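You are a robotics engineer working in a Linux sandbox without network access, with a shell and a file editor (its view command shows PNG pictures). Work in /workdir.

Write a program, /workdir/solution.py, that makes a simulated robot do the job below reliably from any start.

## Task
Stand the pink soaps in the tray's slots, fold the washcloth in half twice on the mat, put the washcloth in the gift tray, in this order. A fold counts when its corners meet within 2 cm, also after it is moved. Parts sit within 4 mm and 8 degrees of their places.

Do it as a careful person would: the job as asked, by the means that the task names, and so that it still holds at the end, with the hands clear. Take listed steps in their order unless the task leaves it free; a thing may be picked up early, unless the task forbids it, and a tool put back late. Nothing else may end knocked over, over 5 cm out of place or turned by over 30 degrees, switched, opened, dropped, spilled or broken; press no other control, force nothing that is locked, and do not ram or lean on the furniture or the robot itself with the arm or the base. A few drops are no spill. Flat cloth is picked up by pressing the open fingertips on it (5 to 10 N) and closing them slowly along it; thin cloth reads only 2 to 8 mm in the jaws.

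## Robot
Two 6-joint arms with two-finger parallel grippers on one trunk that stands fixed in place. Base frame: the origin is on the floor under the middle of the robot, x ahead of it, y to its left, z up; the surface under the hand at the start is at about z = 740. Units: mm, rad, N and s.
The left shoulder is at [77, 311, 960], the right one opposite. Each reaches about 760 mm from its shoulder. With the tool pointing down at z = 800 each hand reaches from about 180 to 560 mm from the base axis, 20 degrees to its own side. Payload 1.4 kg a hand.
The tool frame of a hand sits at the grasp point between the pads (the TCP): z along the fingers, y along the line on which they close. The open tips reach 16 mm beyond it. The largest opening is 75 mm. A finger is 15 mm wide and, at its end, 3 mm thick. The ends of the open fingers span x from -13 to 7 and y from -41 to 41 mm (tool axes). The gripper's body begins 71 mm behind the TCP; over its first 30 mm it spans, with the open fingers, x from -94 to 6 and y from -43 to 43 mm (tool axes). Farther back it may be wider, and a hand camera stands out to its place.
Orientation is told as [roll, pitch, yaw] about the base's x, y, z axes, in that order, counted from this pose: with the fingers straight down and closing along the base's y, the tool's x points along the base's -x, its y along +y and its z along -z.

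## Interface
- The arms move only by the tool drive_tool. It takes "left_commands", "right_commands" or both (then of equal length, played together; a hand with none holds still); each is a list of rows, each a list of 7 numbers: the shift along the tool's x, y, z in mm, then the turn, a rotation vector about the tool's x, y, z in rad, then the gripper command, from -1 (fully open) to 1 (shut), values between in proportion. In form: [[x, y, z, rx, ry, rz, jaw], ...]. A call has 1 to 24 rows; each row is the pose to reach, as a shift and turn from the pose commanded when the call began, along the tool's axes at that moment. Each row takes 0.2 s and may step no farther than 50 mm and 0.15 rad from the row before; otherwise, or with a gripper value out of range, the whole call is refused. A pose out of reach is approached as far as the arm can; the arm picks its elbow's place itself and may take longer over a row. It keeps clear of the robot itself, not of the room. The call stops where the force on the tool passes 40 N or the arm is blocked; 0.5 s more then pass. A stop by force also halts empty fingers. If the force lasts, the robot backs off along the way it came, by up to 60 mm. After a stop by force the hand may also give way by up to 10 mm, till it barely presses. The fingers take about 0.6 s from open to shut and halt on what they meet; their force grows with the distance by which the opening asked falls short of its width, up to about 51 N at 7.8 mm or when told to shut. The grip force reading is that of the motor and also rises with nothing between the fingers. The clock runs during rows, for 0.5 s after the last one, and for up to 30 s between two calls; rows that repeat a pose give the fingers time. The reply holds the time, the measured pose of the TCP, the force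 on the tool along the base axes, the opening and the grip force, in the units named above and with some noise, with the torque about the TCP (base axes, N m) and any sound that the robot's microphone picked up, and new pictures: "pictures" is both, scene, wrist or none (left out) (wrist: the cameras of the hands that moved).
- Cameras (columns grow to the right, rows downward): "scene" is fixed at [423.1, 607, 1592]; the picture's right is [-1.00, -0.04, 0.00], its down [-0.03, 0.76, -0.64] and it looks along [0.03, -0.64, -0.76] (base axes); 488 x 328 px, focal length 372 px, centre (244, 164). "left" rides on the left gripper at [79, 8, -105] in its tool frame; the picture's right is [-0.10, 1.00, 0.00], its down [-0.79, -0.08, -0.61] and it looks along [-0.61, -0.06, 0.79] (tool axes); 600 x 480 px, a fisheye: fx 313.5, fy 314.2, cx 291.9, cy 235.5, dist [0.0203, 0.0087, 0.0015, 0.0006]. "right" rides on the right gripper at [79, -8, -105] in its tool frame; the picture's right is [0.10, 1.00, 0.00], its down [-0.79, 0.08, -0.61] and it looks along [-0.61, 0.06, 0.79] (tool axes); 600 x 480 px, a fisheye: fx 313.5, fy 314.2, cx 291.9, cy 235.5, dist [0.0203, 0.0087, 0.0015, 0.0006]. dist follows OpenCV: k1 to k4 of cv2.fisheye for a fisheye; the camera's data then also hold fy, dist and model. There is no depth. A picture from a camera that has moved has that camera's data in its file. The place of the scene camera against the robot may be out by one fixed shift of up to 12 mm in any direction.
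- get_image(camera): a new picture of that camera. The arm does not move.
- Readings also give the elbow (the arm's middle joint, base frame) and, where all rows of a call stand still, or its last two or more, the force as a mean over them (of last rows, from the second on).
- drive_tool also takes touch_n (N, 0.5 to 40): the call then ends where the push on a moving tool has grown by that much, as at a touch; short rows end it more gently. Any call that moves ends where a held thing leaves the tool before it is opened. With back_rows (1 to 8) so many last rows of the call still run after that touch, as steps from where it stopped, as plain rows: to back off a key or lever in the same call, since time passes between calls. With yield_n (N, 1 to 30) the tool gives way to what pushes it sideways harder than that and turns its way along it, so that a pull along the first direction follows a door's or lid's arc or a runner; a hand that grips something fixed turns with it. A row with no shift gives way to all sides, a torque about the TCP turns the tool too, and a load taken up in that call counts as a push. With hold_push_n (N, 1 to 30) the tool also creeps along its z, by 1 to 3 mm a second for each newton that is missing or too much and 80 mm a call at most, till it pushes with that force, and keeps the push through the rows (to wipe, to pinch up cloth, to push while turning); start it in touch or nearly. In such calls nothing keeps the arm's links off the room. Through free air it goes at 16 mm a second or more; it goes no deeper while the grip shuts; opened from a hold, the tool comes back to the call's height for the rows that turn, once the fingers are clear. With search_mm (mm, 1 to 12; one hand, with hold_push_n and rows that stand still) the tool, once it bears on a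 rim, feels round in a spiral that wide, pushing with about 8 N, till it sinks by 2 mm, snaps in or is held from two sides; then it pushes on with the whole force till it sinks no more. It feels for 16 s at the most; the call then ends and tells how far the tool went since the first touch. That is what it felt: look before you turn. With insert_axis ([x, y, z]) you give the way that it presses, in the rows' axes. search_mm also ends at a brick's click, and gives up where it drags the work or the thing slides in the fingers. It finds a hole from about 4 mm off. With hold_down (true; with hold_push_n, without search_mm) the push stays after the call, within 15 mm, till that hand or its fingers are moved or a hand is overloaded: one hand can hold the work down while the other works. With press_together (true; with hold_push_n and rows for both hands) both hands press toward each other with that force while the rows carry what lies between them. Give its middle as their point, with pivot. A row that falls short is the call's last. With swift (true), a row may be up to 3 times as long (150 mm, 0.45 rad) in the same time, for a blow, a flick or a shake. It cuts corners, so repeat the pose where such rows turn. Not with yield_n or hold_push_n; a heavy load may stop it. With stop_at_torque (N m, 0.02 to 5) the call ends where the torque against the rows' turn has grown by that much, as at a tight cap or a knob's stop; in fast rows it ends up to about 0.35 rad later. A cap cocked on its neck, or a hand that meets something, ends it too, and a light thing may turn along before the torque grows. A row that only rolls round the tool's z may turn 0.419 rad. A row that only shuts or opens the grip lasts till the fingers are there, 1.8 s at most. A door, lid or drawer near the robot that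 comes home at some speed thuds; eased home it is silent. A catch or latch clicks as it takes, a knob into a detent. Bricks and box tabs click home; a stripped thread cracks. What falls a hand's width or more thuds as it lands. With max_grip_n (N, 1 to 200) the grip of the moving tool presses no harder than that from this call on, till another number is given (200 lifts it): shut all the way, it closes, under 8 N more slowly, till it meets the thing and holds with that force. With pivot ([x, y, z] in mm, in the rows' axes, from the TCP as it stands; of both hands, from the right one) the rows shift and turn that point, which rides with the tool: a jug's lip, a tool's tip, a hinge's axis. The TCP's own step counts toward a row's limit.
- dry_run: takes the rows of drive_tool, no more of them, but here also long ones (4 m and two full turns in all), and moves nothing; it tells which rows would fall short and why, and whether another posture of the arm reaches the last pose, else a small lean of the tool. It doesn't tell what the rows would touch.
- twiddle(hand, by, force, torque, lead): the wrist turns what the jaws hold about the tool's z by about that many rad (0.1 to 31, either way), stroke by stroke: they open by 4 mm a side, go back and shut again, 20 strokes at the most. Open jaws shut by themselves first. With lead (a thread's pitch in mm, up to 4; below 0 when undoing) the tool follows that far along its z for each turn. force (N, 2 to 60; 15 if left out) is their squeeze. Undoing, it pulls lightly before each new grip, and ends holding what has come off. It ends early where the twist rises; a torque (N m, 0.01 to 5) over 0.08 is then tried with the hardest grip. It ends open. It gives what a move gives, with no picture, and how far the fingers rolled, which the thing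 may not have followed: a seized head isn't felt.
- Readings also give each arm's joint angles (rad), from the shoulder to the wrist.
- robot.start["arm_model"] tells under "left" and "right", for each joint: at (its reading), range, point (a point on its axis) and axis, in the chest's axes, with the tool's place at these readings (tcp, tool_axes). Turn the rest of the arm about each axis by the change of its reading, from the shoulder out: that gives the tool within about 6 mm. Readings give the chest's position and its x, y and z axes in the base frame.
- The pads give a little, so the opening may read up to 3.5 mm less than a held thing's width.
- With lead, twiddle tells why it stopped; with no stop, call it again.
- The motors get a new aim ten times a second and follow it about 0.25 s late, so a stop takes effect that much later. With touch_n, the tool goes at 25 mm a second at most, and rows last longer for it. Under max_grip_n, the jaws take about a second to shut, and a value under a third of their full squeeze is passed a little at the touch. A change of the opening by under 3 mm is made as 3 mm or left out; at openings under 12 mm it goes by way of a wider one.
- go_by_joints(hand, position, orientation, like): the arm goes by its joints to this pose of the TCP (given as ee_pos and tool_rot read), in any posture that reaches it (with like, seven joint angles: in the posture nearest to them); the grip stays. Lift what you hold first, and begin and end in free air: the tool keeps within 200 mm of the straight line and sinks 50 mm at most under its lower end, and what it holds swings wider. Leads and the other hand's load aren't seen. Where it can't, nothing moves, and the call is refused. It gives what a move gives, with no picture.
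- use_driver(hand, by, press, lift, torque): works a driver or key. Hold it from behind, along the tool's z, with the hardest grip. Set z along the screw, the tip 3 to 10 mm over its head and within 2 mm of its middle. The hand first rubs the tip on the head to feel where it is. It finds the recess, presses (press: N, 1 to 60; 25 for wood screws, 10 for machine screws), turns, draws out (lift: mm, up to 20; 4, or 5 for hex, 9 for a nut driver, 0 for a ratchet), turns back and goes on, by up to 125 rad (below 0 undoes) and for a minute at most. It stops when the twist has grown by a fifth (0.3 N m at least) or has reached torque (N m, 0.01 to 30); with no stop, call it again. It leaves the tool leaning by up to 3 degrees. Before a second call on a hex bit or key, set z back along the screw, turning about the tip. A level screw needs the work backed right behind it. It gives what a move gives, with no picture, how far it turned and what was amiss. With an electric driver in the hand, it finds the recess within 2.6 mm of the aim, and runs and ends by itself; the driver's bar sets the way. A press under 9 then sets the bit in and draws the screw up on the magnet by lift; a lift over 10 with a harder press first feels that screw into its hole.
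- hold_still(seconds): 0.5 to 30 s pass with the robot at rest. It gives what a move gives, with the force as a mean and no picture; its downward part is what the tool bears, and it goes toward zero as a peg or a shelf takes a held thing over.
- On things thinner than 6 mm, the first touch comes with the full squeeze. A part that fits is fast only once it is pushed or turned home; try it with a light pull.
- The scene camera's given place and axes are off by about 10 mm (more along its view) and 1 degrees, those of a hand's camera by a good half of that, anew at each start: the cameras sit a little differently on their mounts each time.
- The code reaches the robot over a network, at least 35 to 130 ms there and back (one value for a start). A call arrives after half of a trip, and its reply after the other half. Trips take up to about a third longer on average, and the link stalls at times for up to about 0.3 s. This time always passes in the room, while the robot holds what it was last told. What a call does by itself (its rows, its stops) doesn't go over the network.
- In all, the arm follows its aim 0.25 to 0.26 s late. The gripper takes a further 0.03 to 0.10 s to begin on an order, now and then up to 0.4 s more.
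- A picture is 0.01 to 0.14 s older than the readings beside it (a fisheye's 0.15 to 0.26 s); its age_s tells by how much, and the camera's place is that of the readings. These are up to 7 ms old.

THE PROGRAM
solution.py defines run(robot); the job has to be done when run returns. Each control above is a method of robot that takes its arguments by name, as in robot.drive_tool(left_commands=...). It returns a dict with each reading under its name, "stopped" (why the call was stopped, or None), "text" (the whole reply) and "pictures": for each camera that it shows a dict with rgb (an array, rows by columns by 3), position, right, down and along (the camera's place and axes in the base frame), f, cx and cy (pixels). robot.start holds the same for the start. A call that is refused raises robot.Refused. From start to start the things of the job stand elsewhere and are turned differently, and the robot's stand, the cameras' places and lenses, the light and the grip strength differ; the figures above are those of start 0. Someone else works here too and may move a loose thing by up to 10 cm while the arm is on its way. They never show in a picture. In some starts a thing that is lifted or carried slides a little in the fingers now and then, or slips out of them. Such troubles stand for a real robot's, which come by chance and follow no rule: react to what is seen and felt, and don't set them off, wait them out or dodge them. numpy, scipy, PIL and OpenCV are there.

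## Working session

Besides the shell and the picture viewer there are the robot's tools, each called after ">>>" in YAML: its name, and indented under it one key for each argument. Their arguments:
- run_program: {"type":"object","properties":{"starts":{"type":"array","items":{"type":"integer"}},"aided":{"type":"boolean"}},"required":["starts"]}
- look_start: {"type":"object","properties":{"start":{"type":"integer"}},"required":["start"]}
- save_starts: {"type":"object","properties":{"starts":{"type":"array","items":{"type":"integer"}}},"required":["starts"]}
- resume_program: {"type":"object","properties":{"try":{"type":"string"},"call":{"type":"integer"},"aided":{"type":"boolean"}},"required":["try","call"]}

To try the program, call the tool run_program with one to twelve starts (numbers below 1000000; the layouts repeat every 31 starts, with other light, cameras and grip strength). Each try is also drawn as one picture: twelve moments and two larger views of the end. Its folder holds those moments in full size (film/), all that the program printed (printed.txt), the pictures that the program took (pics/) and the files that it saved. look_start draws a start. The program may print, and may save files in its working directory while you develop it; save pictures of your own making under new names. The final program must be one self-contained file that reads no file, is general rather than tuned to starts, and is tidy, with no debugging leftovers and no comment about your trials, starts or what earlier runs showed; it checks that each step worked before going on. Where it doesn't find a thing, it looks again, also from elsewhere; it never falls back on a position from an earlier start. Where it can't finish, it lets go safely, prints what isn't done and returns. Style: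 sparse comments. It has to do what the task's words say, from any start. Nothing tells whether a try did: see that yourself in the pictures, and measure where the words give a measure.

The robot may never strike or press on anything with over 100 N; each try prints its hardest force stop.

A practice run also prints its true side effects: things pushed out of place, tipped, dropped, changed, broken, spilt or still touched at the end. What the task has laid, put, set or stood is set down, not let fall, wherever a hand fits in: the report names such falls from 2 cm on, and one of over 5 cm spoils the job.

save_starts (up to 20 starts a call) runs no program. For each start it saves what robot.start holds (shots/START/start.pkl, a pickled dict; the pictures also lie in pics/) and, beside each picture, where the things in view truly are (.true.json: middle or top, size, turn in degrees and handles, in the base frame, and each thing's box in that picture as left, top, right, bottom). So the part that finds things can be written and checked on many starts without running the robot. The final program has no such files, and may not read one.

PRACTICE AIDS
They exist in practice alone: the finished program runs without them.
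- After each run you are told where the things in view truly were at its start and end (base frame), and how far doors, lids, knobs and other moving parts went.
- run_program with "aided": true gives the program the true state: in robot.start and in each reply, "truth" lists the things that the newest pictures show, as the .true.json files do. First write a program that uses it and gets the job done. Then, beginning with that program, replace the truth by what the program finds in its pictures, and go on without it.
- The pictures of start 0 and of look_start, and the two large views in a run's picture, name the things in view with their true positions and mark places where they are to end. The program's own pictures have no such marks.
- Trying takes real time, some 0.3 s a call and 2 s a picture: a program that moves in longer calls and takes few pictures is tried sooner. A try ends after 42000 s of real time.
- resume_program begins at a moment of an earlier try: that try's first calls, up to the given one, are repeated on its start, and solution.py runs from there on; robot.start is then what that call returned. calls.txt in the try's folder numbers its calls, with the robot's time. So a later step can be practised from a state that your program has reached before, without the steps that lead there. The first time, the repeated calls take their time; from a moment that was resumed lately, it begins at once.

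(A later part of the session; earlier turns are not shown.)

```bash
cd /workdir; cat src/f_cloth_plan.py; cat src/h_main.py
```

```text
# ---------------------------------------------------------------- planning the hands' ways with the cloth

LEANS = np.radians([-20, -10, 0, 10, 20, 30, 40, 46, 52])
# Cloth is set down this far short of its place, so that being dragged there draws it smooth.
RUN_UP = 60.0
DRAG_HALF = np.array([170.0, 90.0])
FIRST_FOLD_OFFSET = 6.5
# The second fold lands a little short, as its top layer can be drawn out but hardly pushed back.
SECOND_FOLD_LANDING = 103.0
# The inner layer creeps out in the second fold; set back by this much at the end that is carried, it does so at both ends alike.
END_LEDGE = 14.0
# The ledges along the open side, at the end that is carried and at the one that stays, where it shows the bottom corner.
SIDE_LEDGES = np.array([-1.0, 5.5])
# A stroked layer springs back by about this much.
SPRING = 9.0
# The topmost corner curls up, so it lies farther in than it looks.
CURL = np.array([0.0, 2.5])
# On the way into the tray the upper layers draw back from the corners by about this much.
RETREAT = 4.0
IF_NEED_BE_NARROWLY = (4, 1, -2)


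class Grip:
    """A way of taking cloth. The fingers are set down `opening` apart within a `tolerance`, press with `force` and shut on `layers`.

    With a tilt, the outer finger stands lower, on the mat, and sweeps the cloth's end up to the inner one.
    The hand may take so many `turns` about the vertical, and `stiffness` is the cost of twisting what it holds.
    The stops head from the inner finger to the outer one.
    """

    def __init__(self, opening, force, tilt, layers, tolerance, release=45, bracing=0.0, turns=2, stiffness=8.0):
        self.opening, self.force, self.tilt, self.layers, self.tolerance = opening, force, tilt, layers, tolerance
        self.release, self.bracing = release, bracing
        self.turn, self.lean = np.array(list(itertools.product(np.arange(turns) * 2 * np.pi / turns, LEANS))).T
        twist, askew = np.abs(wrap(self.turn - self.turn[:, None])), np.abs(wrap(self.turn, np.pi))[:, None]
        self.change = stiffness * (3 * twist ** 2 + (self.lean - self.lean[:, None]) ** 2) + 2 * askew ** 2
        self.change[(twist > 1.7) | (askew > 0.6)] = np.inf

    def postures(self, stops):
        """For each way of holding the hand, the stops as rows of x, y, z, yaw, lean and roll."""
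        x, y, z, closing = np.moveaxis(stops, -1, 0)[..., None, :]
        turn, lean = self.turn[:, None], self.lean[:, None]
        return np.stack(np.broadcast_arrays(x, y, z, closing + turn - np.pi / 2, lean, -self.tilt * np.cos(turn)), -1)

    def opened(self, row, width):
        """The row from which the fingers, at that width, shut onto the given one."""
        if not self.tilt:
            return row
        return row + np.r_[direction(self.outward(row)) * (max(width, 8) / 2 - 4), np.sin(self.tilt) * max(width, 8) / 2, 0, 0, 0]

    @staticmethod
    def outward(row):
        return row[3] - np.sign(row[5]) * np.pi / 2

    def slide(self, arm, row):
        """How far the fingers are, sideways, from where they would shut onto a row."""
        return at_height(arm.tip - to_world(fingers_at(self.opened(row, arm.width)), FINGERTIP), 0)

    def snag(self, mat, stops):
        """From 0 to 1, how likely the outer finger is to run into the mat's edge."""
        def inset(reach):
            points = stops[..., :3] + reach * np.concatenate([direction(stops[..., 3]), 0 * stops[..., :1]], -1)
            return MAT_HALF - np.abs(to_local(mat, points)[..., :2]).max(-1)

        return np.clip(np.minimum(18 - inset(self.opening - 4), 22 + inset(4)) / 15, 0, 1) ** 2


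CORNER_GRIP = Grip(50, 7, 0.1, 1, 6, bracing=0.3, turns=12, stiffness=0.12)
EDGE_GRIP = Grip(45, 7, 0.0, 1, 1.0)
END_GRIP = Grip(62, 6, 0.14, 2, 8, release=40, bracing=0.58)
STACK_GRIP = Grip(58, 7, 0.22, 4, 8, release=58, bracing=0.68)
STROKE = Grip(30, 3, 0.0, 2, 20)
TOP_GRIP = Grip(54, 10, 0.0, 3, 8, turns=12, stiffness=0.12)
WALL_GRIP = Grip(30, 0, 0.0, 0, 2, stiffness=1000.0)


def fingers_at(rows):
    """The tool's poses with the lowest edge of the shut fingertips at these rows."""
    R = rot_z(rows[..., 3]) @ rot_x(rows[..., 5]) @ rot_y(-rows[..., 4]) @ TOOL_DOWN
    return rows[..., :3] - turned(R, FINGERTIP) + 7.5 * np.abs(R[..., 2:, 0]) * UP, R


def raised(row, by):
    return row + np.r_[by * UP, 0, 0, 0]


def in_between(rows, count=4):
    marks = np.linspace(0, len(rows) - 1, count * (len(rows) - 1) + 1)
    return np.array([np.interp(marks, np.arange(len(rows)), column) for column in rows.T]).T


class Task:
    """What one hand is to do: take the cloth and lift it through some stops, then lead it through others."""

    def __init__(self, arm, grip, take, lead):
        self.arm, self.grip, self.start = arm, grip, take[..., 0, :]
        self.take, self.lead = grip.postures(take), grip.postures(lead)
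        self.take_costs, self.lead_costs = self.strain(self.take), self.strain(self.lead)

    def strain(self, rows):
        margin = self.arm.margin(fingers_at(rows)).min(-1)
        return np.where(margin > 0.06, 0.5 * self.grip.lean ** 2 + 4 * np.maximum(0.35 - margin, 0), np.inf)

    def cost(self):
        return ((self.take_costs[..., :, None] + self.grip.change).min(-2) + self.lead_costs).min(-1)

    def routes(self, rig, things, count, clearance):
        """The easiest routes that are in reach and clear of things: cost, rows and joint angles."""
        arm, grip, found = self.arm, self.grip, []
        costs = self.take_costs[:, None] + grip.change + self.lead_costs
        for _ in range(12 * count):
            take, lead = np.unravel_index(costs.argmin(), costs.shape)
            if len(found) == count or costs[take, lead] > 6:
                break
            rows = np.vstack([self.take[take], self.lead[lead]])
            bearing = np.unwrap(heading(rows[:, :2] - arm_base(arm.side)[:2]))
            rows[:, 3] = bearing + wrap(rows[:, 3] - bearing)
            start = grip.opened(rows[0], grip.opening)
            q = arm.joints(fingers_at(np.vstack([raised(start, 70), start, in_between(rows), raised(rows[-1], 70)])))
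            fine = joint_margin(q) > 0.03
            if fine.all():
                centres, radii = arm.body(q, grip.opening)
                fine = rig.room((centres + np.where(radii > 0, 0, 18)[:, None] * UP, radii), things) > clearance
                fine &= rig.room((centres, radii), things, floor=0) > clearance
            if fine.all():
                found.append((costs[take, lead], rows, q))
                costs[np.ix_(grip.turn == grip.turn[take], grip.turn == grip.turn[lead])] += 0.3
            if not fine[:2].all():
                costs[take] = np.inf
            if not fine[-4:].all():
                costs[:, lead] = np.inf
            costs[take, lead] = np.inf
        return found


def joint_cost(tasks):
    """The cost of two hands' tasks, with what it costs where one hand is in the other arm's way."""
    cost = sum(task.cost() for task in tasks)
    for mine, other in (tasks, tasks[::-1]):
        base = arm_base(other.arm.side)[:2]
        for rows in ("take", "lead"):
            hand, reach = (getattr(task, rows)[..., 0, :, :2] - base for task in (mine, other))
            along = np.clip((hand * reach).sum(-1) / (reach * reach).sum(-1), 0, 1)
            cost = cost + np.maximum(190 - norm(hand - along[..., None] * reach).min(-1), 0) / 40
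    return cost


def plan_tasks(rig, tasks, things, clearance):
    """The easiest routes for one hand or for two at once: their cost and each arm's rows; None if there are none."""
    choices = [task.routes(rig, things, 1 if len(tasks) == 1 else 8, clearance) for task in tasks]
    for choice in sorted(itertools.product(*choices), key=lambda routes: sum(route[0] for route in routes)):
        joints = {task.arm: route[2] for task, route in zip(tasks, choice)}
        if rig.gap({**rig.rests, **joints}).min() > 30:
            return sum(route[0] for route in choice), {task.arm: route[1] for task, route in zip(tasks, choice)}
    return None


def cheapest(count, options, costs):
    order = np.argsort(costs)[:count]
    return options[order], costs[order]


def best_plan(rig, options, costs, tasks_for, things, clearances=(4,)):
    """Of the cheapest options, the first that the hands can carry out: its cost, itself and their rows; None if none."""
    for clearance, index in itertools.product(clearances, np.argsort(costs)[:25]):
        plan = plan_tasks(rig, tasks_for(options[index]), things, clearance) if np.isfinite(costs[index]) else None
        if plan:
            note('  plan', getattr(options[index], 'name', options[index]), 'cost', costs[index], plan[0], clearance, [(a.name, np.degrees(r[[0, -1], 3:5]).round().tolist()) for a, r in plan[1].items()])  #dev
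            return costs[index], options[index], plan[1]
    return None


def corner_stops(corner, lift):
    place, inward, _ = corner
    return placed([*place[:2], inward, 1], [[30, 0, 0, np.pi], [30, 0, lift, np.pi]], place[2])


def spreading(arm, corner, flat, hand):
    """A corner's way while the cloth is hung up by two and laid out along the frame's x axis.

    The cloth turns over unless the frame is of the given hand.
    """
    way = [(-RUN_UP - 140, 116, 275), (-RUN_UP - 115, 116, 225), (-RUN_UP - 35, 116, 150), (20, 118, 75), (115, 122, 28), (115, 122, 12)]
    lead = placed(flat, [(x, arm.side * y, z, arm.side * np.pi / 4) for x, y, z in way])
    lead[..., 3] += np.pi * (np.asarray(flat)[..., 3:] != hand)
    return Task(arm, CORNER_GRIP, corner_stops(corner, 110), lead)


def dragging(arm, grip, corner, frame, lift):
    """The way of a part of the cloth by which one hand draws the rest along the frame's x axis."""
    way = [(DRAG_HALF[0] - 20 - lift, lift), (DRAG_HALF[0] - 10 - 0.5 * lift, 0.5 * lift), (DRAG_HALF[0], 14)]
    return Task(arm, grip, corner_stops(corner, min(lift, 110)), placed(frame, [(x, 0, z, 0) for x, z in way]))


def first_fold(arm, flat, half):
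    """Lifted by the ends of its middle line, the cloth hangs doubled; it is laid along the frame's x axis."""
    x, y = -FIRST_FOLD_OFFSET, arm.side * (CLOTH_HALF - 18)
    take = placed(flat, [(x, y, 0, 0), (x, y, 150, 0)])
    way = [(-125, 150), (-110, 122), (-55, 85), (5, 46), (54, 12)]
    return Task(arm, EDGE_GRIP, take, placed(half, [(along, y, z, 0) for along, z in way]))


def second_fold(arm, half, farther=0.0):
    """The end on the frame's y axis is carried over in an arc onto the other."""
    arc = [(4 + 86 * np.cos(t), 86 * np.sin(t)) for t in np.radians([25, 55, 90, 125, 150])]
    stops = placed(half, [(-8, y, z, np.pi / 2) for y, z in [(CLOTH_HALF - 44, 0)] + arc + [(-SECOND_FOLD_LANDING - farther, 26)]])
    return Task(arm, END_GRIP, stops[..., :2, :], stops[..., 2:, :])


def trailing(first, last, behind=70.0):
    """Stops from one to another along which what trails the fingers follows them smoothly, and the cost of its bends."""
    first, last = (stop[..., None, :] for stop in np.broadcast_arrays(first, last))
    (a, u), (b, v) = ((stop[..., :2] - behind * direction(stop[..., 3]), direction(stop[..., 3])) for stop in (first, last))
    t, span = np.linspace(0, 1, 8)[:, None], norm(b - a)[..., None]
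    points = a + (3 - 2 * t) * t ** 2 * (b - a) + span * t * (1 - t) * ((1 - t) * u - t * v)
    tangents = unit(6 * t * (1 - t) * (b - a) + span * ((1 - t) * (1 - 3 * t) * u - t * (2 - 3 * t) * v))
    stops = np.concatenate([points + behind * tangents, first[..., 2:3] + t * (last - first)[..., 2:3], heading(tangents)[..., None]], -1)
    return stops, 3.5 * (wrap(np.diff(heading(tangents))) ** 2).sum(-1)


def stowing_stops(quarter, bed, tray):
    take = placed(quarter, [(0, y, height, np.pi / 2) for y, height in ((29, 0), (29, 22), (31, 64))])
    way = (-45, 61), (0, 44), (34, 26), (43, 16), (43, 9)
    return take, placed(bed, [(0, y, height, np.pi / 2) for y, height in way], tray[0][2] + TRAY_FLOOR)


def stowing_cost(arm, quarter, bed, tray):
    take, lead = stowing_stops(quarter, bed, tray)
    over_soaps = direction(lead[..., 0, 3]) @ tray[1][:2, 0] < -0.5
    return Task(arm, STACK_GRIP, take, lead).cost() + trailing(take[..., -1, :], lead[..., 0, :])[1] + over_soaps


def into_tray(arm, quarter, bed, tray):
    """The stack is drawn by its closed end over the rim or the soaps into the tray. Its layers would part if it hung."""
    take, lead = stowing_stops(quarter, bed, tray)
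    way = trailing(take[-1], lead[0])[0][1:-1]
    x, y, _ = to_local(tray, way[:, :3]).T
    way[:, 2] += np.interp(box_distance(x - SLOT_X, y, [SLOT_HALF[0], BED_HALF[1]]), [55, 90], [28, 0])
    return Task(arm, STACK_GRIP, take, np.vstack([way, lead]))


# ---------------------------------------------------------------- the job

def run(robot):
    rig = Rig(robot)
    soaps = Soaps(rig)
    cloth = Washcloth(rig, soaps)
    try:
        Survey(rig).run()
        soaps.run()
        note('SOAPS DONE')  #dev
        cloth.run()
        note('CLOTH DONE', cloth_truth(rig))  #dev
        soaps.recount()
        print("Done.")
    except (Trouble, robot.Refused) as trouble:
        note('TROUBLE', trouble)  #dev
        steps = ["standing the soaps in the slots", "folding the washcloth", "laying it in the tray"]
        print("Not done: %s (%s)." % (", ".join(steps[len(soaps.filled) == len(SLOT_YS):]), trouble))
    for step in (soaps.set_aside, rig.draw_back, lambda: rig.park(*rig.arms)):
        with contextlib.suppress(Trouble, robot.Refused):
            step()
```

```bash
cd /workdir; cat src/e_cloth_sight.py; cat dev/hooks.py
```

```text
# ---------------------------------------------------------------- seeing the cloth
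# A frame of the cloth is [x, y, heading, hand]; hand is 1, or -1 where its y axis is mirrored.
# A stop of the fingers is [x, y, z, the heading along which they close].

CLOTH_HALF = 137.75
FLAT, HALF, QUARTER = CLOTH_HALF * np.array([[1, 1], [0.5, 1], [0.5, 0.5]])
LAYER = 6.0
HEM = 1.0


def placed(frames, stops, z=MAT_Z):
    """Stops that are given in the cloth's frame, in the base frame; for one frame or many."""
    x, y, turn, hand = np.moveaxis(np.asarray(frames, float), -1, 0)[..., None]
    a, b, height, closing = np.asarray(stops, float).T
    c, s = np.cos(turn), np.sin(turn)
    return np.stack(np.broadcast_arrays(x + c * a - s * hand * b, y + s * a + c * hand * b, z + height, turn + hand * closing), -1)


def spots(frame, xy, z):
    """Points that are given in the cloth's frame, in the base frame."""
    xy = np.asarray(xy, float)
    return placed(frame, np.pad(xy.reshape(-1, 2), ((0, 0), (0, 2))), z)[:, :3].reshape(*xy.shape[:-1], 3)


def moved(frames, along=0.0, across=0.0, turn=0.0, hand=1):
    """Frames shifted along their own axes, turned and mirrored."""
    stop = placed(frames, [[along, across, 0, turn]])[..., 0, :]
    return np.stack([stop[..., 0], stop[..., 1], stop[..., 3], np.asarray(frames)[..., 3] * hand], -1)


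def in_frame(frame, points):
    out = direction(frame[2])
    return (points - frame[:2]) @ np.array([out, frame[3] * out[::-1] * [-1, 1]]).T


def rim(half, step=8.0, inset=10.0):
    """Stops round a rectangle, heading out of it; and for each the side that it is on."""
    stops = []
    for side in range(4):
        out, reach, span = direction(side * np.pi / 2), half[side % 2], half[1 - side % 2] - inset
        stops += [[*(reach * out + t * out[::-1] * [-1, 1]), 0, side * np.pi / 2] for t in np.linspace(-span, span, int(2 * span / step) + 1)]
    return np.array(stops), np.round(np.array(stops)[:, 3] / (np.pi / 2)).astype(int)


def edges_across(view, points):
    """For strips of points that run out of the cloth: the index at which its top layer ends, and at which all of it does."""
    seen = ndimage.minimum_filter1d(view.look_up(view.open, points).min(-1) > 0.9, 13)
    cloth = view.look_up(view.yellow(), points).mean(-1) > 0.5
    slope = ndimage.gaussian_filter1d(view.look_up(np.log(view.grey + 2), points).mean(-1), 2.0, order=1)
    sharp = np.abs(slope - ndimage.median_filter(slope, (1, 41))) * seen
    peaks = (sharp > max(0.007, 7 * np.median(sharp))) & (sharp == ndimage.maximum_filter1d(sharp, 9))
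    found = np.full((len(points), 2), np.nan)
    for ends, rims, inside, visible in zip(found, peaks, cloth, seen):
        outer = np.argmax(~inside & visible) - 4
        if outer > 20 and visible[outer - 20:outer].all():
            ends[:] = min([*np.nonzero(rims)[0], outer]), outer
    return found


def line_start(along, across):
    """Where the straight line begins that most of these points lie on."""
    known = np.isfinite(across)
    if known.mean() < 0.5:
        raise Surprise("a corner of the washcloth can't be made out")
    slopes = np.linspace(-0.25, 0.25, 51)[:, None]
    starts = across[known] - slopes * along[known]
    middles = np.median(starts, axis=1, keepdims=True)
    return middles[np.argmin(np.minimum(np.abs(starts - middles), 1.5).mean(1) + 2 * np.abs(slopes[:, 0])), 0]


def corner_layers(view, frame, corner, z):
    """From a view straight down on a corner of the cloth: where in the frame its top layer ends, and where all layers do."""
    out, across = np.sign(corner), np.arange(-48, 30, 0.25)
    top, outer = np.array(corner, float), np.array(corner, float)
    for first in (30, 9):
        along = first + np.arange(0, 40, 4.0)
        for k in (0, 1):
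            inward = along[:, None, None] + np.arange(-4, 4.1, 0.5)
            strips = np.broadcast_arrays(corner[k] + out[k] * across[:, None], top[1 - k] - out[1 - k] * inward)[::1 - 2 * k]
            ends = across[0] + 0.25 * edges_across(view, spots(frame, np.stack(strips, -1), z))
            top[k], outer[k] = (corner[k] + out[k] * (line_start(along, end) - HEM) for end in ends.T)
    return top, outer


def edge_end(view, frame, corner, z, k):
    """Follow the outline along the edge that faces the frame's axis k toward a corner: where does it first turn off?"""
    out, steps = np.sign(corner), np.arange(-45, 35, 0.25)
    strips = np.broadcast_arrays(steps, steps[:, None])[::1 - 2 * k]
    points = spots(frame, corner + out * np.stack(strips, -1), z)
    labels = ndimage.label(cv2.morphologyEx(np.uint8(view.look_up(view.yellow(), points) > 0.5), cv2.MORPH_OPEN, disc(3)))[0]
    cloth = (labels == labels[0, 0]) & (labels > 0)
    if not cloth.any() or cloth[-1].any() or cloth[:, -1].any():
        raise Surprise("a corner of the washcloth can't be made out")
    reach = np.where(cloth, steps, -99).max(1)
    score = ndimage.uniform_filter1d(reach, 5) + 0.7 * steps
    last = score[:np.argmax(np.maximum.accumulate(score) - score > 0.8) + 1].argmax()
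    return corner + out * (np.array([reach[max(last - 8, 0)], steps[last] + 1])[::1 - 2 * k] - HEM)


class Outline:
    """The cloth as seen from above in some views, at the height of its edges."""

    def __init__(self, views, near, z):
        self.grid, self.z = Grid(near, np.array([320, 320]), 1.25), z
        points = self.grid.points(z)
        seen = np.array([view.look_up(view.open, points) for view in views]) > 0.99
        share = np.where(seen, [view.look_up(view.yellow(), points) for view in views], 1).min(0) * seen.any(0)
        labels, count = ndimage.label(cv2.morphologyEx((share > 0.5).astype(np.uint8), cv2.MORPH_OPEN, disc(2)))
        if count == 0:
            raise Surprise("the washcloth was not found")
        self.mask = ndimage.binary_fill_holes(labels == np.bincount(labels.ravel())[1:].argmax() + 1)
        self.depth = ndimage.distance_transform_edt(self.mask) * self.grid.step
        self.area = self.mask.sum() * self.grid.step ** 2
        self.centre = self.grid.xy[self.mask].mean(0)
        contour = max(cv2.findContours(self.mask.astype(np.uint8), cv2.RETR_EXTERNAL, cv2.CHAIN_APPROX_NONE)[0], key=len)[:, 0, ::-1]
        self.whole = ndimage.minimum_filter(seen.any(0), 7, mode="constant")[tuple(contour.T)].mean() > 0.99
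        contour = ndimage.gaussian_filter1d(self.grid.place(contour), 1.5, axis=0, mode="wrap")
        length = np.r_[0, np.cumsum(norm(np.diff(contour, axis=0)))]
        self.contour = np.array([np.interp(np.arange(0, length[-1]), length, axis) for axis in contour.T]).T

    def beyond(self, stops, reach=30.0):
        """How far beyond each stop, along its heading, the cloth ends."""
        steps = np.arange(0.25 - reach, reach, 0.5)[:, None]
        return 0.5 * self.grid.read(self.mask, stops[:, None, :2] + steps * direction(stops[:, 3])[:, None]).sum(1) - reach

    def fit(self, frame, stops):
        """The frame in which the stops lie on the outline, and how far that is from each."""
        slopes = np.c_[direction(stops[:, 3]), stops[:, 0] * np.sin(stops[:, 3]) - stops[:, 1] * np.cos(stops[:, 3])]
        for scale in (20, 10, 5, 3, 2, 2):
            miss = self.beyond(placed(frame, stops))
            weights = 1 / np.sqrt(1 + (miss / scale) ** 2)
            frame = moved(frame, *np.linalg.lstsq(slopes * weights[:, None], miss * weights, rcond=1e-4)[0])
        return frame, self.beyond(placed(frame, stops))

    def extremes(self):
        """The four points of the outline that span the most."""
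        hull = cv2.convexHull(self.contour[::3].astype(np.float32))[:, 0]
        spans = hull - hull[:, None]
        areas = spans[:, :, None, 0] * spans[:, None, :, 1] - spans[:, :, None, 1] * spans[:, None, :, 0]
        i, j = np.unravel_index(np.ptp(areas, axis=2).argmax(), areas.shape[:2])
        return hull[[i, j, areas[i, j].argmax(), areas[i, j].argmin()]]

    def flat_frame(self, guess):
        """The frame of a cloth that lies about as guessed; None unless it is smooth all round."""
        frame, miss = self.fit(np.r_[self.centre, guess[2:]], rim(FLAT, 4, 14)[0])
        miss = ndimage.median_filter(miss, 7, mode="wrap")
        note('  flat?', frame, np.percentile(miss, [0, 4, 50, 96, 100]))  #dev
        return frame if miss.min() > -7 and miss.max() < 9 else None

    def folded_frame(self, guess, half, creases):
        """The frame of a folded cloth that lies about as guessed, laid along its creases; and how far each side is off."""
        stops, side = rim(half, 5, 22)
        frame = np.r_[self.centre, guess[2:]]
        for _ in range(2):
            frame = self.fit(frame, stops[np.isin(side, creases)])[0]
            miss = self.beyond(placed(frame, stops))
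            off = np.array([np.median(miss[side == k]) for k in range(4)])
        note('  folded?', frame, off, [np.percentile(miss[side == k], [5, 95]).round().tolist() for k in range(4)])  #dev
        return frame, off

    def corners(self):
        """What may be corners of the cloth: place, heading into the cloth and doubt, the likeliest first."""
        def chord(first, last):
            return np.roll(self.contour, -last, axis=0) - np.roll(self.contour, -first, axis=0)

        def between(a, b):
            return np.abs(wrap(heading(a) - heading(b)))

        ahead, behind = unit(chord(6, 26)), unit(chord(-6, -26))
        inward = unit(ahead + behind)
        obtuse, blunt = between(ahead, behind) - np.pi / 2, np.abs(between(chord(0, 9), chord(0, -9)) - between(ahead, behind))
        askew = np.minimum(np.abs(between(chord(6, 100), chord(-6, -100)) - np.pi / 2), 0.5)
        doubt = 0.3 * obtuse + 2.5 * np.maximum(obtuse, 0) + blunt + 2.5 * askew
        doubt += 1.5 * np.minimum(norm(self.contour[:, None] - self.extremes()).min(1) / 30, 1)
        doubt[self.grid.read(self.depth, self.contour + 25 * inward) < 8] = np.inf
        best = np.nonzero((doubt == ndimage.minimum_filter1d(doubt, 61, mode="wrap")) & (doubt < 4.5))[0]
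        return [(at_height(self.contour[i], MAT_Z), heading(inward[i]), doubt[i]) for i in best[np.argsort(doubt[best])]]

    def agrees_with(self, view):
        """Whether a later view shows the cloth in the same place."""
        points = self.grid.points(self.z)
        there = (self.depth > 8) & view.sees(points)
        return there.sum() < 300 or view.look_up(np.maximum(view.yellow(), 1 - view.lit), points)[there].mean() > 0.93


import pickle, os, time
np.set_printoptions(precision=2,suppress=True,linewidth=220)
_T={'t':0.0,'n':0,'k':0}
def note(*a):
    s=' '.join(f'{x:.2f}' if isinstance(x,(float,np.floating)) else str(x) for x in a)
    if '/runs/' in os.getcwd():
        with open('log.txt','a') as f: f.write(f"[{_T['n']} {_T['t']:.0f}s] {s}\n")
    else: print(s)
def keep(name,obj):
    if '/runs/' in os.getcwd():
        _T['k']+=1
        with open(f"k{_T['k']:03d}_{name}.pkl",'wb') as f: pickle.dump(obj,f)
def bgr(view): return np.clip(view.rgb[:,:,::-1]*190/view.level,0,255).astype(np.uint8)
def show_fit(fit,k=2,crop=False):
    out=[]
    for v in dict.fromkeys(m[0] for m in fit.marks):
        im=cv2.resize(bgr(v),None,fx=k,fy=k,interpolation=cv2.INTER_CUBIC)
        for m in fit.marks:
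            if m[0] is not v: continue
            for a,b,f in zip(*m[1:]):
                if np.abs(a).max()>2000: continue
                cv2.circle(im,tuple(np.int32((a*k+(k-1)/2)*8)),7,(0,255,0) if f else (255,80,0),-1,cv2.LINE_AA,3)
                if f: cv2.circle(im,tuple(np.int32((b*k+(k-1)/2)*8)),5,(0,0,255),-1,cv2.LINE_AA,3)
        if crop:
            P=np.vstack([m[1] for m in fit.marks if m[0] is v]); c=np.int32((P.min(0)+P.max(0))/2*k); r=int(crop*k)
            c=np.clip(c,0,im.shape[1::-1]); im=np.pad(im,((r,r),(r,r),(0,0)))[c[1]:c[1]+2*r,c[0]:c[0]+2*r]
        out.append(im)
    return out
def snap(name,im):
    if '/runs/' in os.getcwd():
        _T['k']+=1; cv2.imwrite(f"d{_T['k']:03d}_{name}.jpg",im,[cv2.IMWRITE_JPEG_QUALITY,88])
def calibrated(robot):
    rig=Rig(robot); key='/workdir/ck/cal_%s.pkl'%('_'.join('%.1f'%v for v in rig.scene_pose[0]))
    if os.path.exists(key):
        d=pickle.load(open(key,'rb'))
        for a in rig.arms: a.__dict__.update(d[a.name])
        rig.scene_pose,rig.scene_white,mat=d['scene']; rig.mat=mat
        for a in rig.arms:
            if robot.start[a.name+'_gripper_force']>15: a.jaw=0
        if robot.start['time_s']<1: rig.stay(rig.arms,2,{a:75 for a in rig.arms}); rig.park(*rig.arms)
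    else:
        Survey(rig).run(); mat=rig.mat
        d={a.name:{k:getattr(a,k) for k in ('errors','white','hidden','tips','mounts')} for a in rig.arms}; d['scene']=(rig.scene_pose,rig.scene_white,mat)
        pickle.dump(d,open(key,'wb'))
    return rig,mat
def truth(name,key=None):
    return [t for t in (_T.get('truth') or []) if t['name']==name and (key is None or key in t)]
def shot(rig,tag,cams=('scene','left','right')):
    ims=[]
    for c in cams[::-1]:
        im=rig.picture(c)['rgb'][:,:,::-1]
        if c=='scene': im=cv2.resize(im[40:,90:400],None,fx=480/288,fy=480/288,interpolation=cv2.INTER_CUBIC)[:480]
        else: im=im[:400,60:540]; im=np.pad(im,((0,80),(0,0),(0,0)))
        ims.append(np.clip(im*(200/np.percentile(im,90)),0,255).astype(np.uint8))
    im=np.ascontiguousarray(np.hstack(ims[::-1])); cv2.putText(im,tag,(5,20),0,0.7,(0,0,255),2); snap(tag,im)
    t=truth('washcloth')
    note(tag,*[(a.name[0],np.round(a.pose[0]).astype(int).tolist(),round(a.width,1),np.round(a.force).astype(int).tolist()) for a in rig.arms],*([np.int32(t[0]['own_corners']).tolist(),t[0].get('lies_open'),t[0].get('top_z')] if t else []))
def snap_fit(tag,fit,crop=False,k=2):
    if _T.get('fits'):
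        ims=show_fit(fit,k,crop); h=max(i.shape[0] for i in ims); im=np.hstack([np.pad(i,((0,h-i.shape[0]),(0,0),(0,0))) for i in ims])
        cv2.putText(im,'%s %d/%d'%(tag,fit.support,fit.in_sight),(5,20),0,0.6,(0,0,255),2); snap(tag,im); _T.setdefault('ims',[]).append(im)
def keep_views(tag,views,*more): keep(tag,([v.source for v in views],*more))
def show_pose(p): return np.r_[p[0],np.degrees(heading(p[1][:,0]))]
def diff(a,b): return np.r_[to_local(b,a[0]),np.degrees(rotvec(b[1].T@a[1]))]
_MATS=[[x,y,0] for x in (388,438,488) for y in (-90,-40,10)]+[[423,-338,0],[387,-303,0]]
def true_corners(rig,fresh=True):
    if not _T.get('truth'): return None
    if fresh: rig.picture('scene')
    t=truth('washcloth')
    if not t: return None
    off=at_height(rig.mat[0]-min(_MATS,key=lambda p:norm(p-at_height(rig.mat[0],0))),0)
    return np.array(t[0]['own_corners'])+off
def cloth_truth(rig):
    C=true_corners(rig)
    if C is None: return ''
    fr=_T.get('frame')
    if fr is not None:
        D=C[:,:2]-fr[:2]; u=direction(fr[2]); C=np.c_[D@u,fr[3]*(D@(u[::-1]*[-1,1])),C[:,2]]
    return 'C '+' '.join('(%.0f,%.0f,%.0f)'%(c[0],c[1],c[2]-MAT_Z) for c in C)+' span %.0f'%max(norm((a-b)[:2]) for a in C for b in C)
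def outline_picture(o,views):
    pts=o.grid.points(o.z); ims=[]
    for v in views:
        im=np.ascontiguousarray(v.look_up(bgr(v),pts))
        cv2.polylines(im,[np.int32((o.contour-o.grid.origin)/o.grid.step)[:,::-1]],True,(255,0,0),1)
        for p,h,d in o.corners():
            a=np.int32((p[:2]-o.grid.origin)/o.grid.step)[::-1]; cv2.circle(im,tuple(map(int,a)),4,(0,0,255),1)
        im=np.ascontiguousarray(im[::-1,::-1])
        for p,h,d in o.corners():
            a=np.array(o.grid.shape)[::-1]-np.int32((p[:2]-o.grid.origin)/o.grid.step)[::-1]; cv2.putText(im,'%.1f'%d,(int(a[0])+5,int(a[1])),0,0.5,(0,0,255),1)
        ims.append(im[66:-66,66:-66])
    return np.hstack(ims)
def snap_outline(o,views): snap('outline',outline_picture(o,views))
def resumed(robot):
    rig,mat=calibrated(robot); soaps=Soaps(rig); key='/workdir/ck/tray_%s.pkl'%('_'.join('%.1f'%v for v in rig.scene_pose[0]))
    if os.path.exists(key): soaps.tray,soaps.filled,heaps=pickle.load(open(key,'rb'))
    else:
        import json,re
        S=int(re.search(r'start(\d+)',os.getcwd()).group(1))%31
        t=[x for c in ('scene','right','left') for x in json.load(open(f'/workdir/shots/{S}/pics/000_{c}.true.json'))['things'] if x['name']=='gift tray' and 'centre' in x][0]
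        turn=[v for k,v in t.items() if 'turn' in k or 'yaw' in k][0]
        soaps.tray=(np.array(t.get('centre',t.get('top')),float),rot_z(np.radians(turn))); soaps.filled=[0,1,2,3]
        soaps.take_stock(); heaps=[h.__dict__|{'grid':h.grid.__dict__} for h in (soaps.cloth,soaps.bystanders)]; pickle.dump((soaps.tray,soaps.filled,heaps),open(key,'wb'))
    for i,h in enumerate(heaps):
        g=Grid.__new__(Grid); g.__dict__.update(h['grid']); heaps[i]=Heap(g,h['mask'],h['top'])
    soaps.cloth,soaps.bystanders=heaps
    soaps.scene=rig.scene_view()
    return rig,Washcloth(rig,soaps)
def collect(w,frame,corner,z,tag):
    rig=w.rig; place=placed(frame,[[*corner,0,0]],z)[0,:3]; arm=w.nearer_arm(place); views=[]; got=[]
    for u,v in ((0,0),(0.29,0.29),(0,1.0),(0.71,0.71),(1.2,0)):
        d=placed(frame,[[u*np.sign(corner[0]),v*np.sign(corner[1]),1,0]],0)[0,:3]-at_height(frame,0)
        views.append(rig.look_from(arm,place,unit(d))); e=views[-1].pose[0]
        got.append(np.r_[(in_frame(frame,e[:2])-corner)*np.sign(corner)/(e[2]-z),norm(e-place)/100].round(1).tolist())
    keep_views('rim_'+tag,views,frame,corner,z,true_corners(rig)); note('collected',tag,got)
def local_corners(rig,frame): return in_frame(frame,true_corners(rig)[:,:2])
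def true_near(rig,frame,corner):
    C=true_corners(rig,False)
    if C is None: return ''
    L=np.c_[in_frame(frame,C[:,:2]),C[:,2]-MAT_Z]; L=L[norm(L[:,:2]-corner)<70]
    return 'true '+' '.join('(%.0f,%.0f,%.0f)'%tuple(c) for c in L[np.argsort(L[:,2])])
def cloth_only(robot):
    rig,mat=calibrated(robot); soaps=Soaps(rig); soaps.take_stock(); loose=soaps.loose
    return rig,Washcloth(rig,soaps)
```

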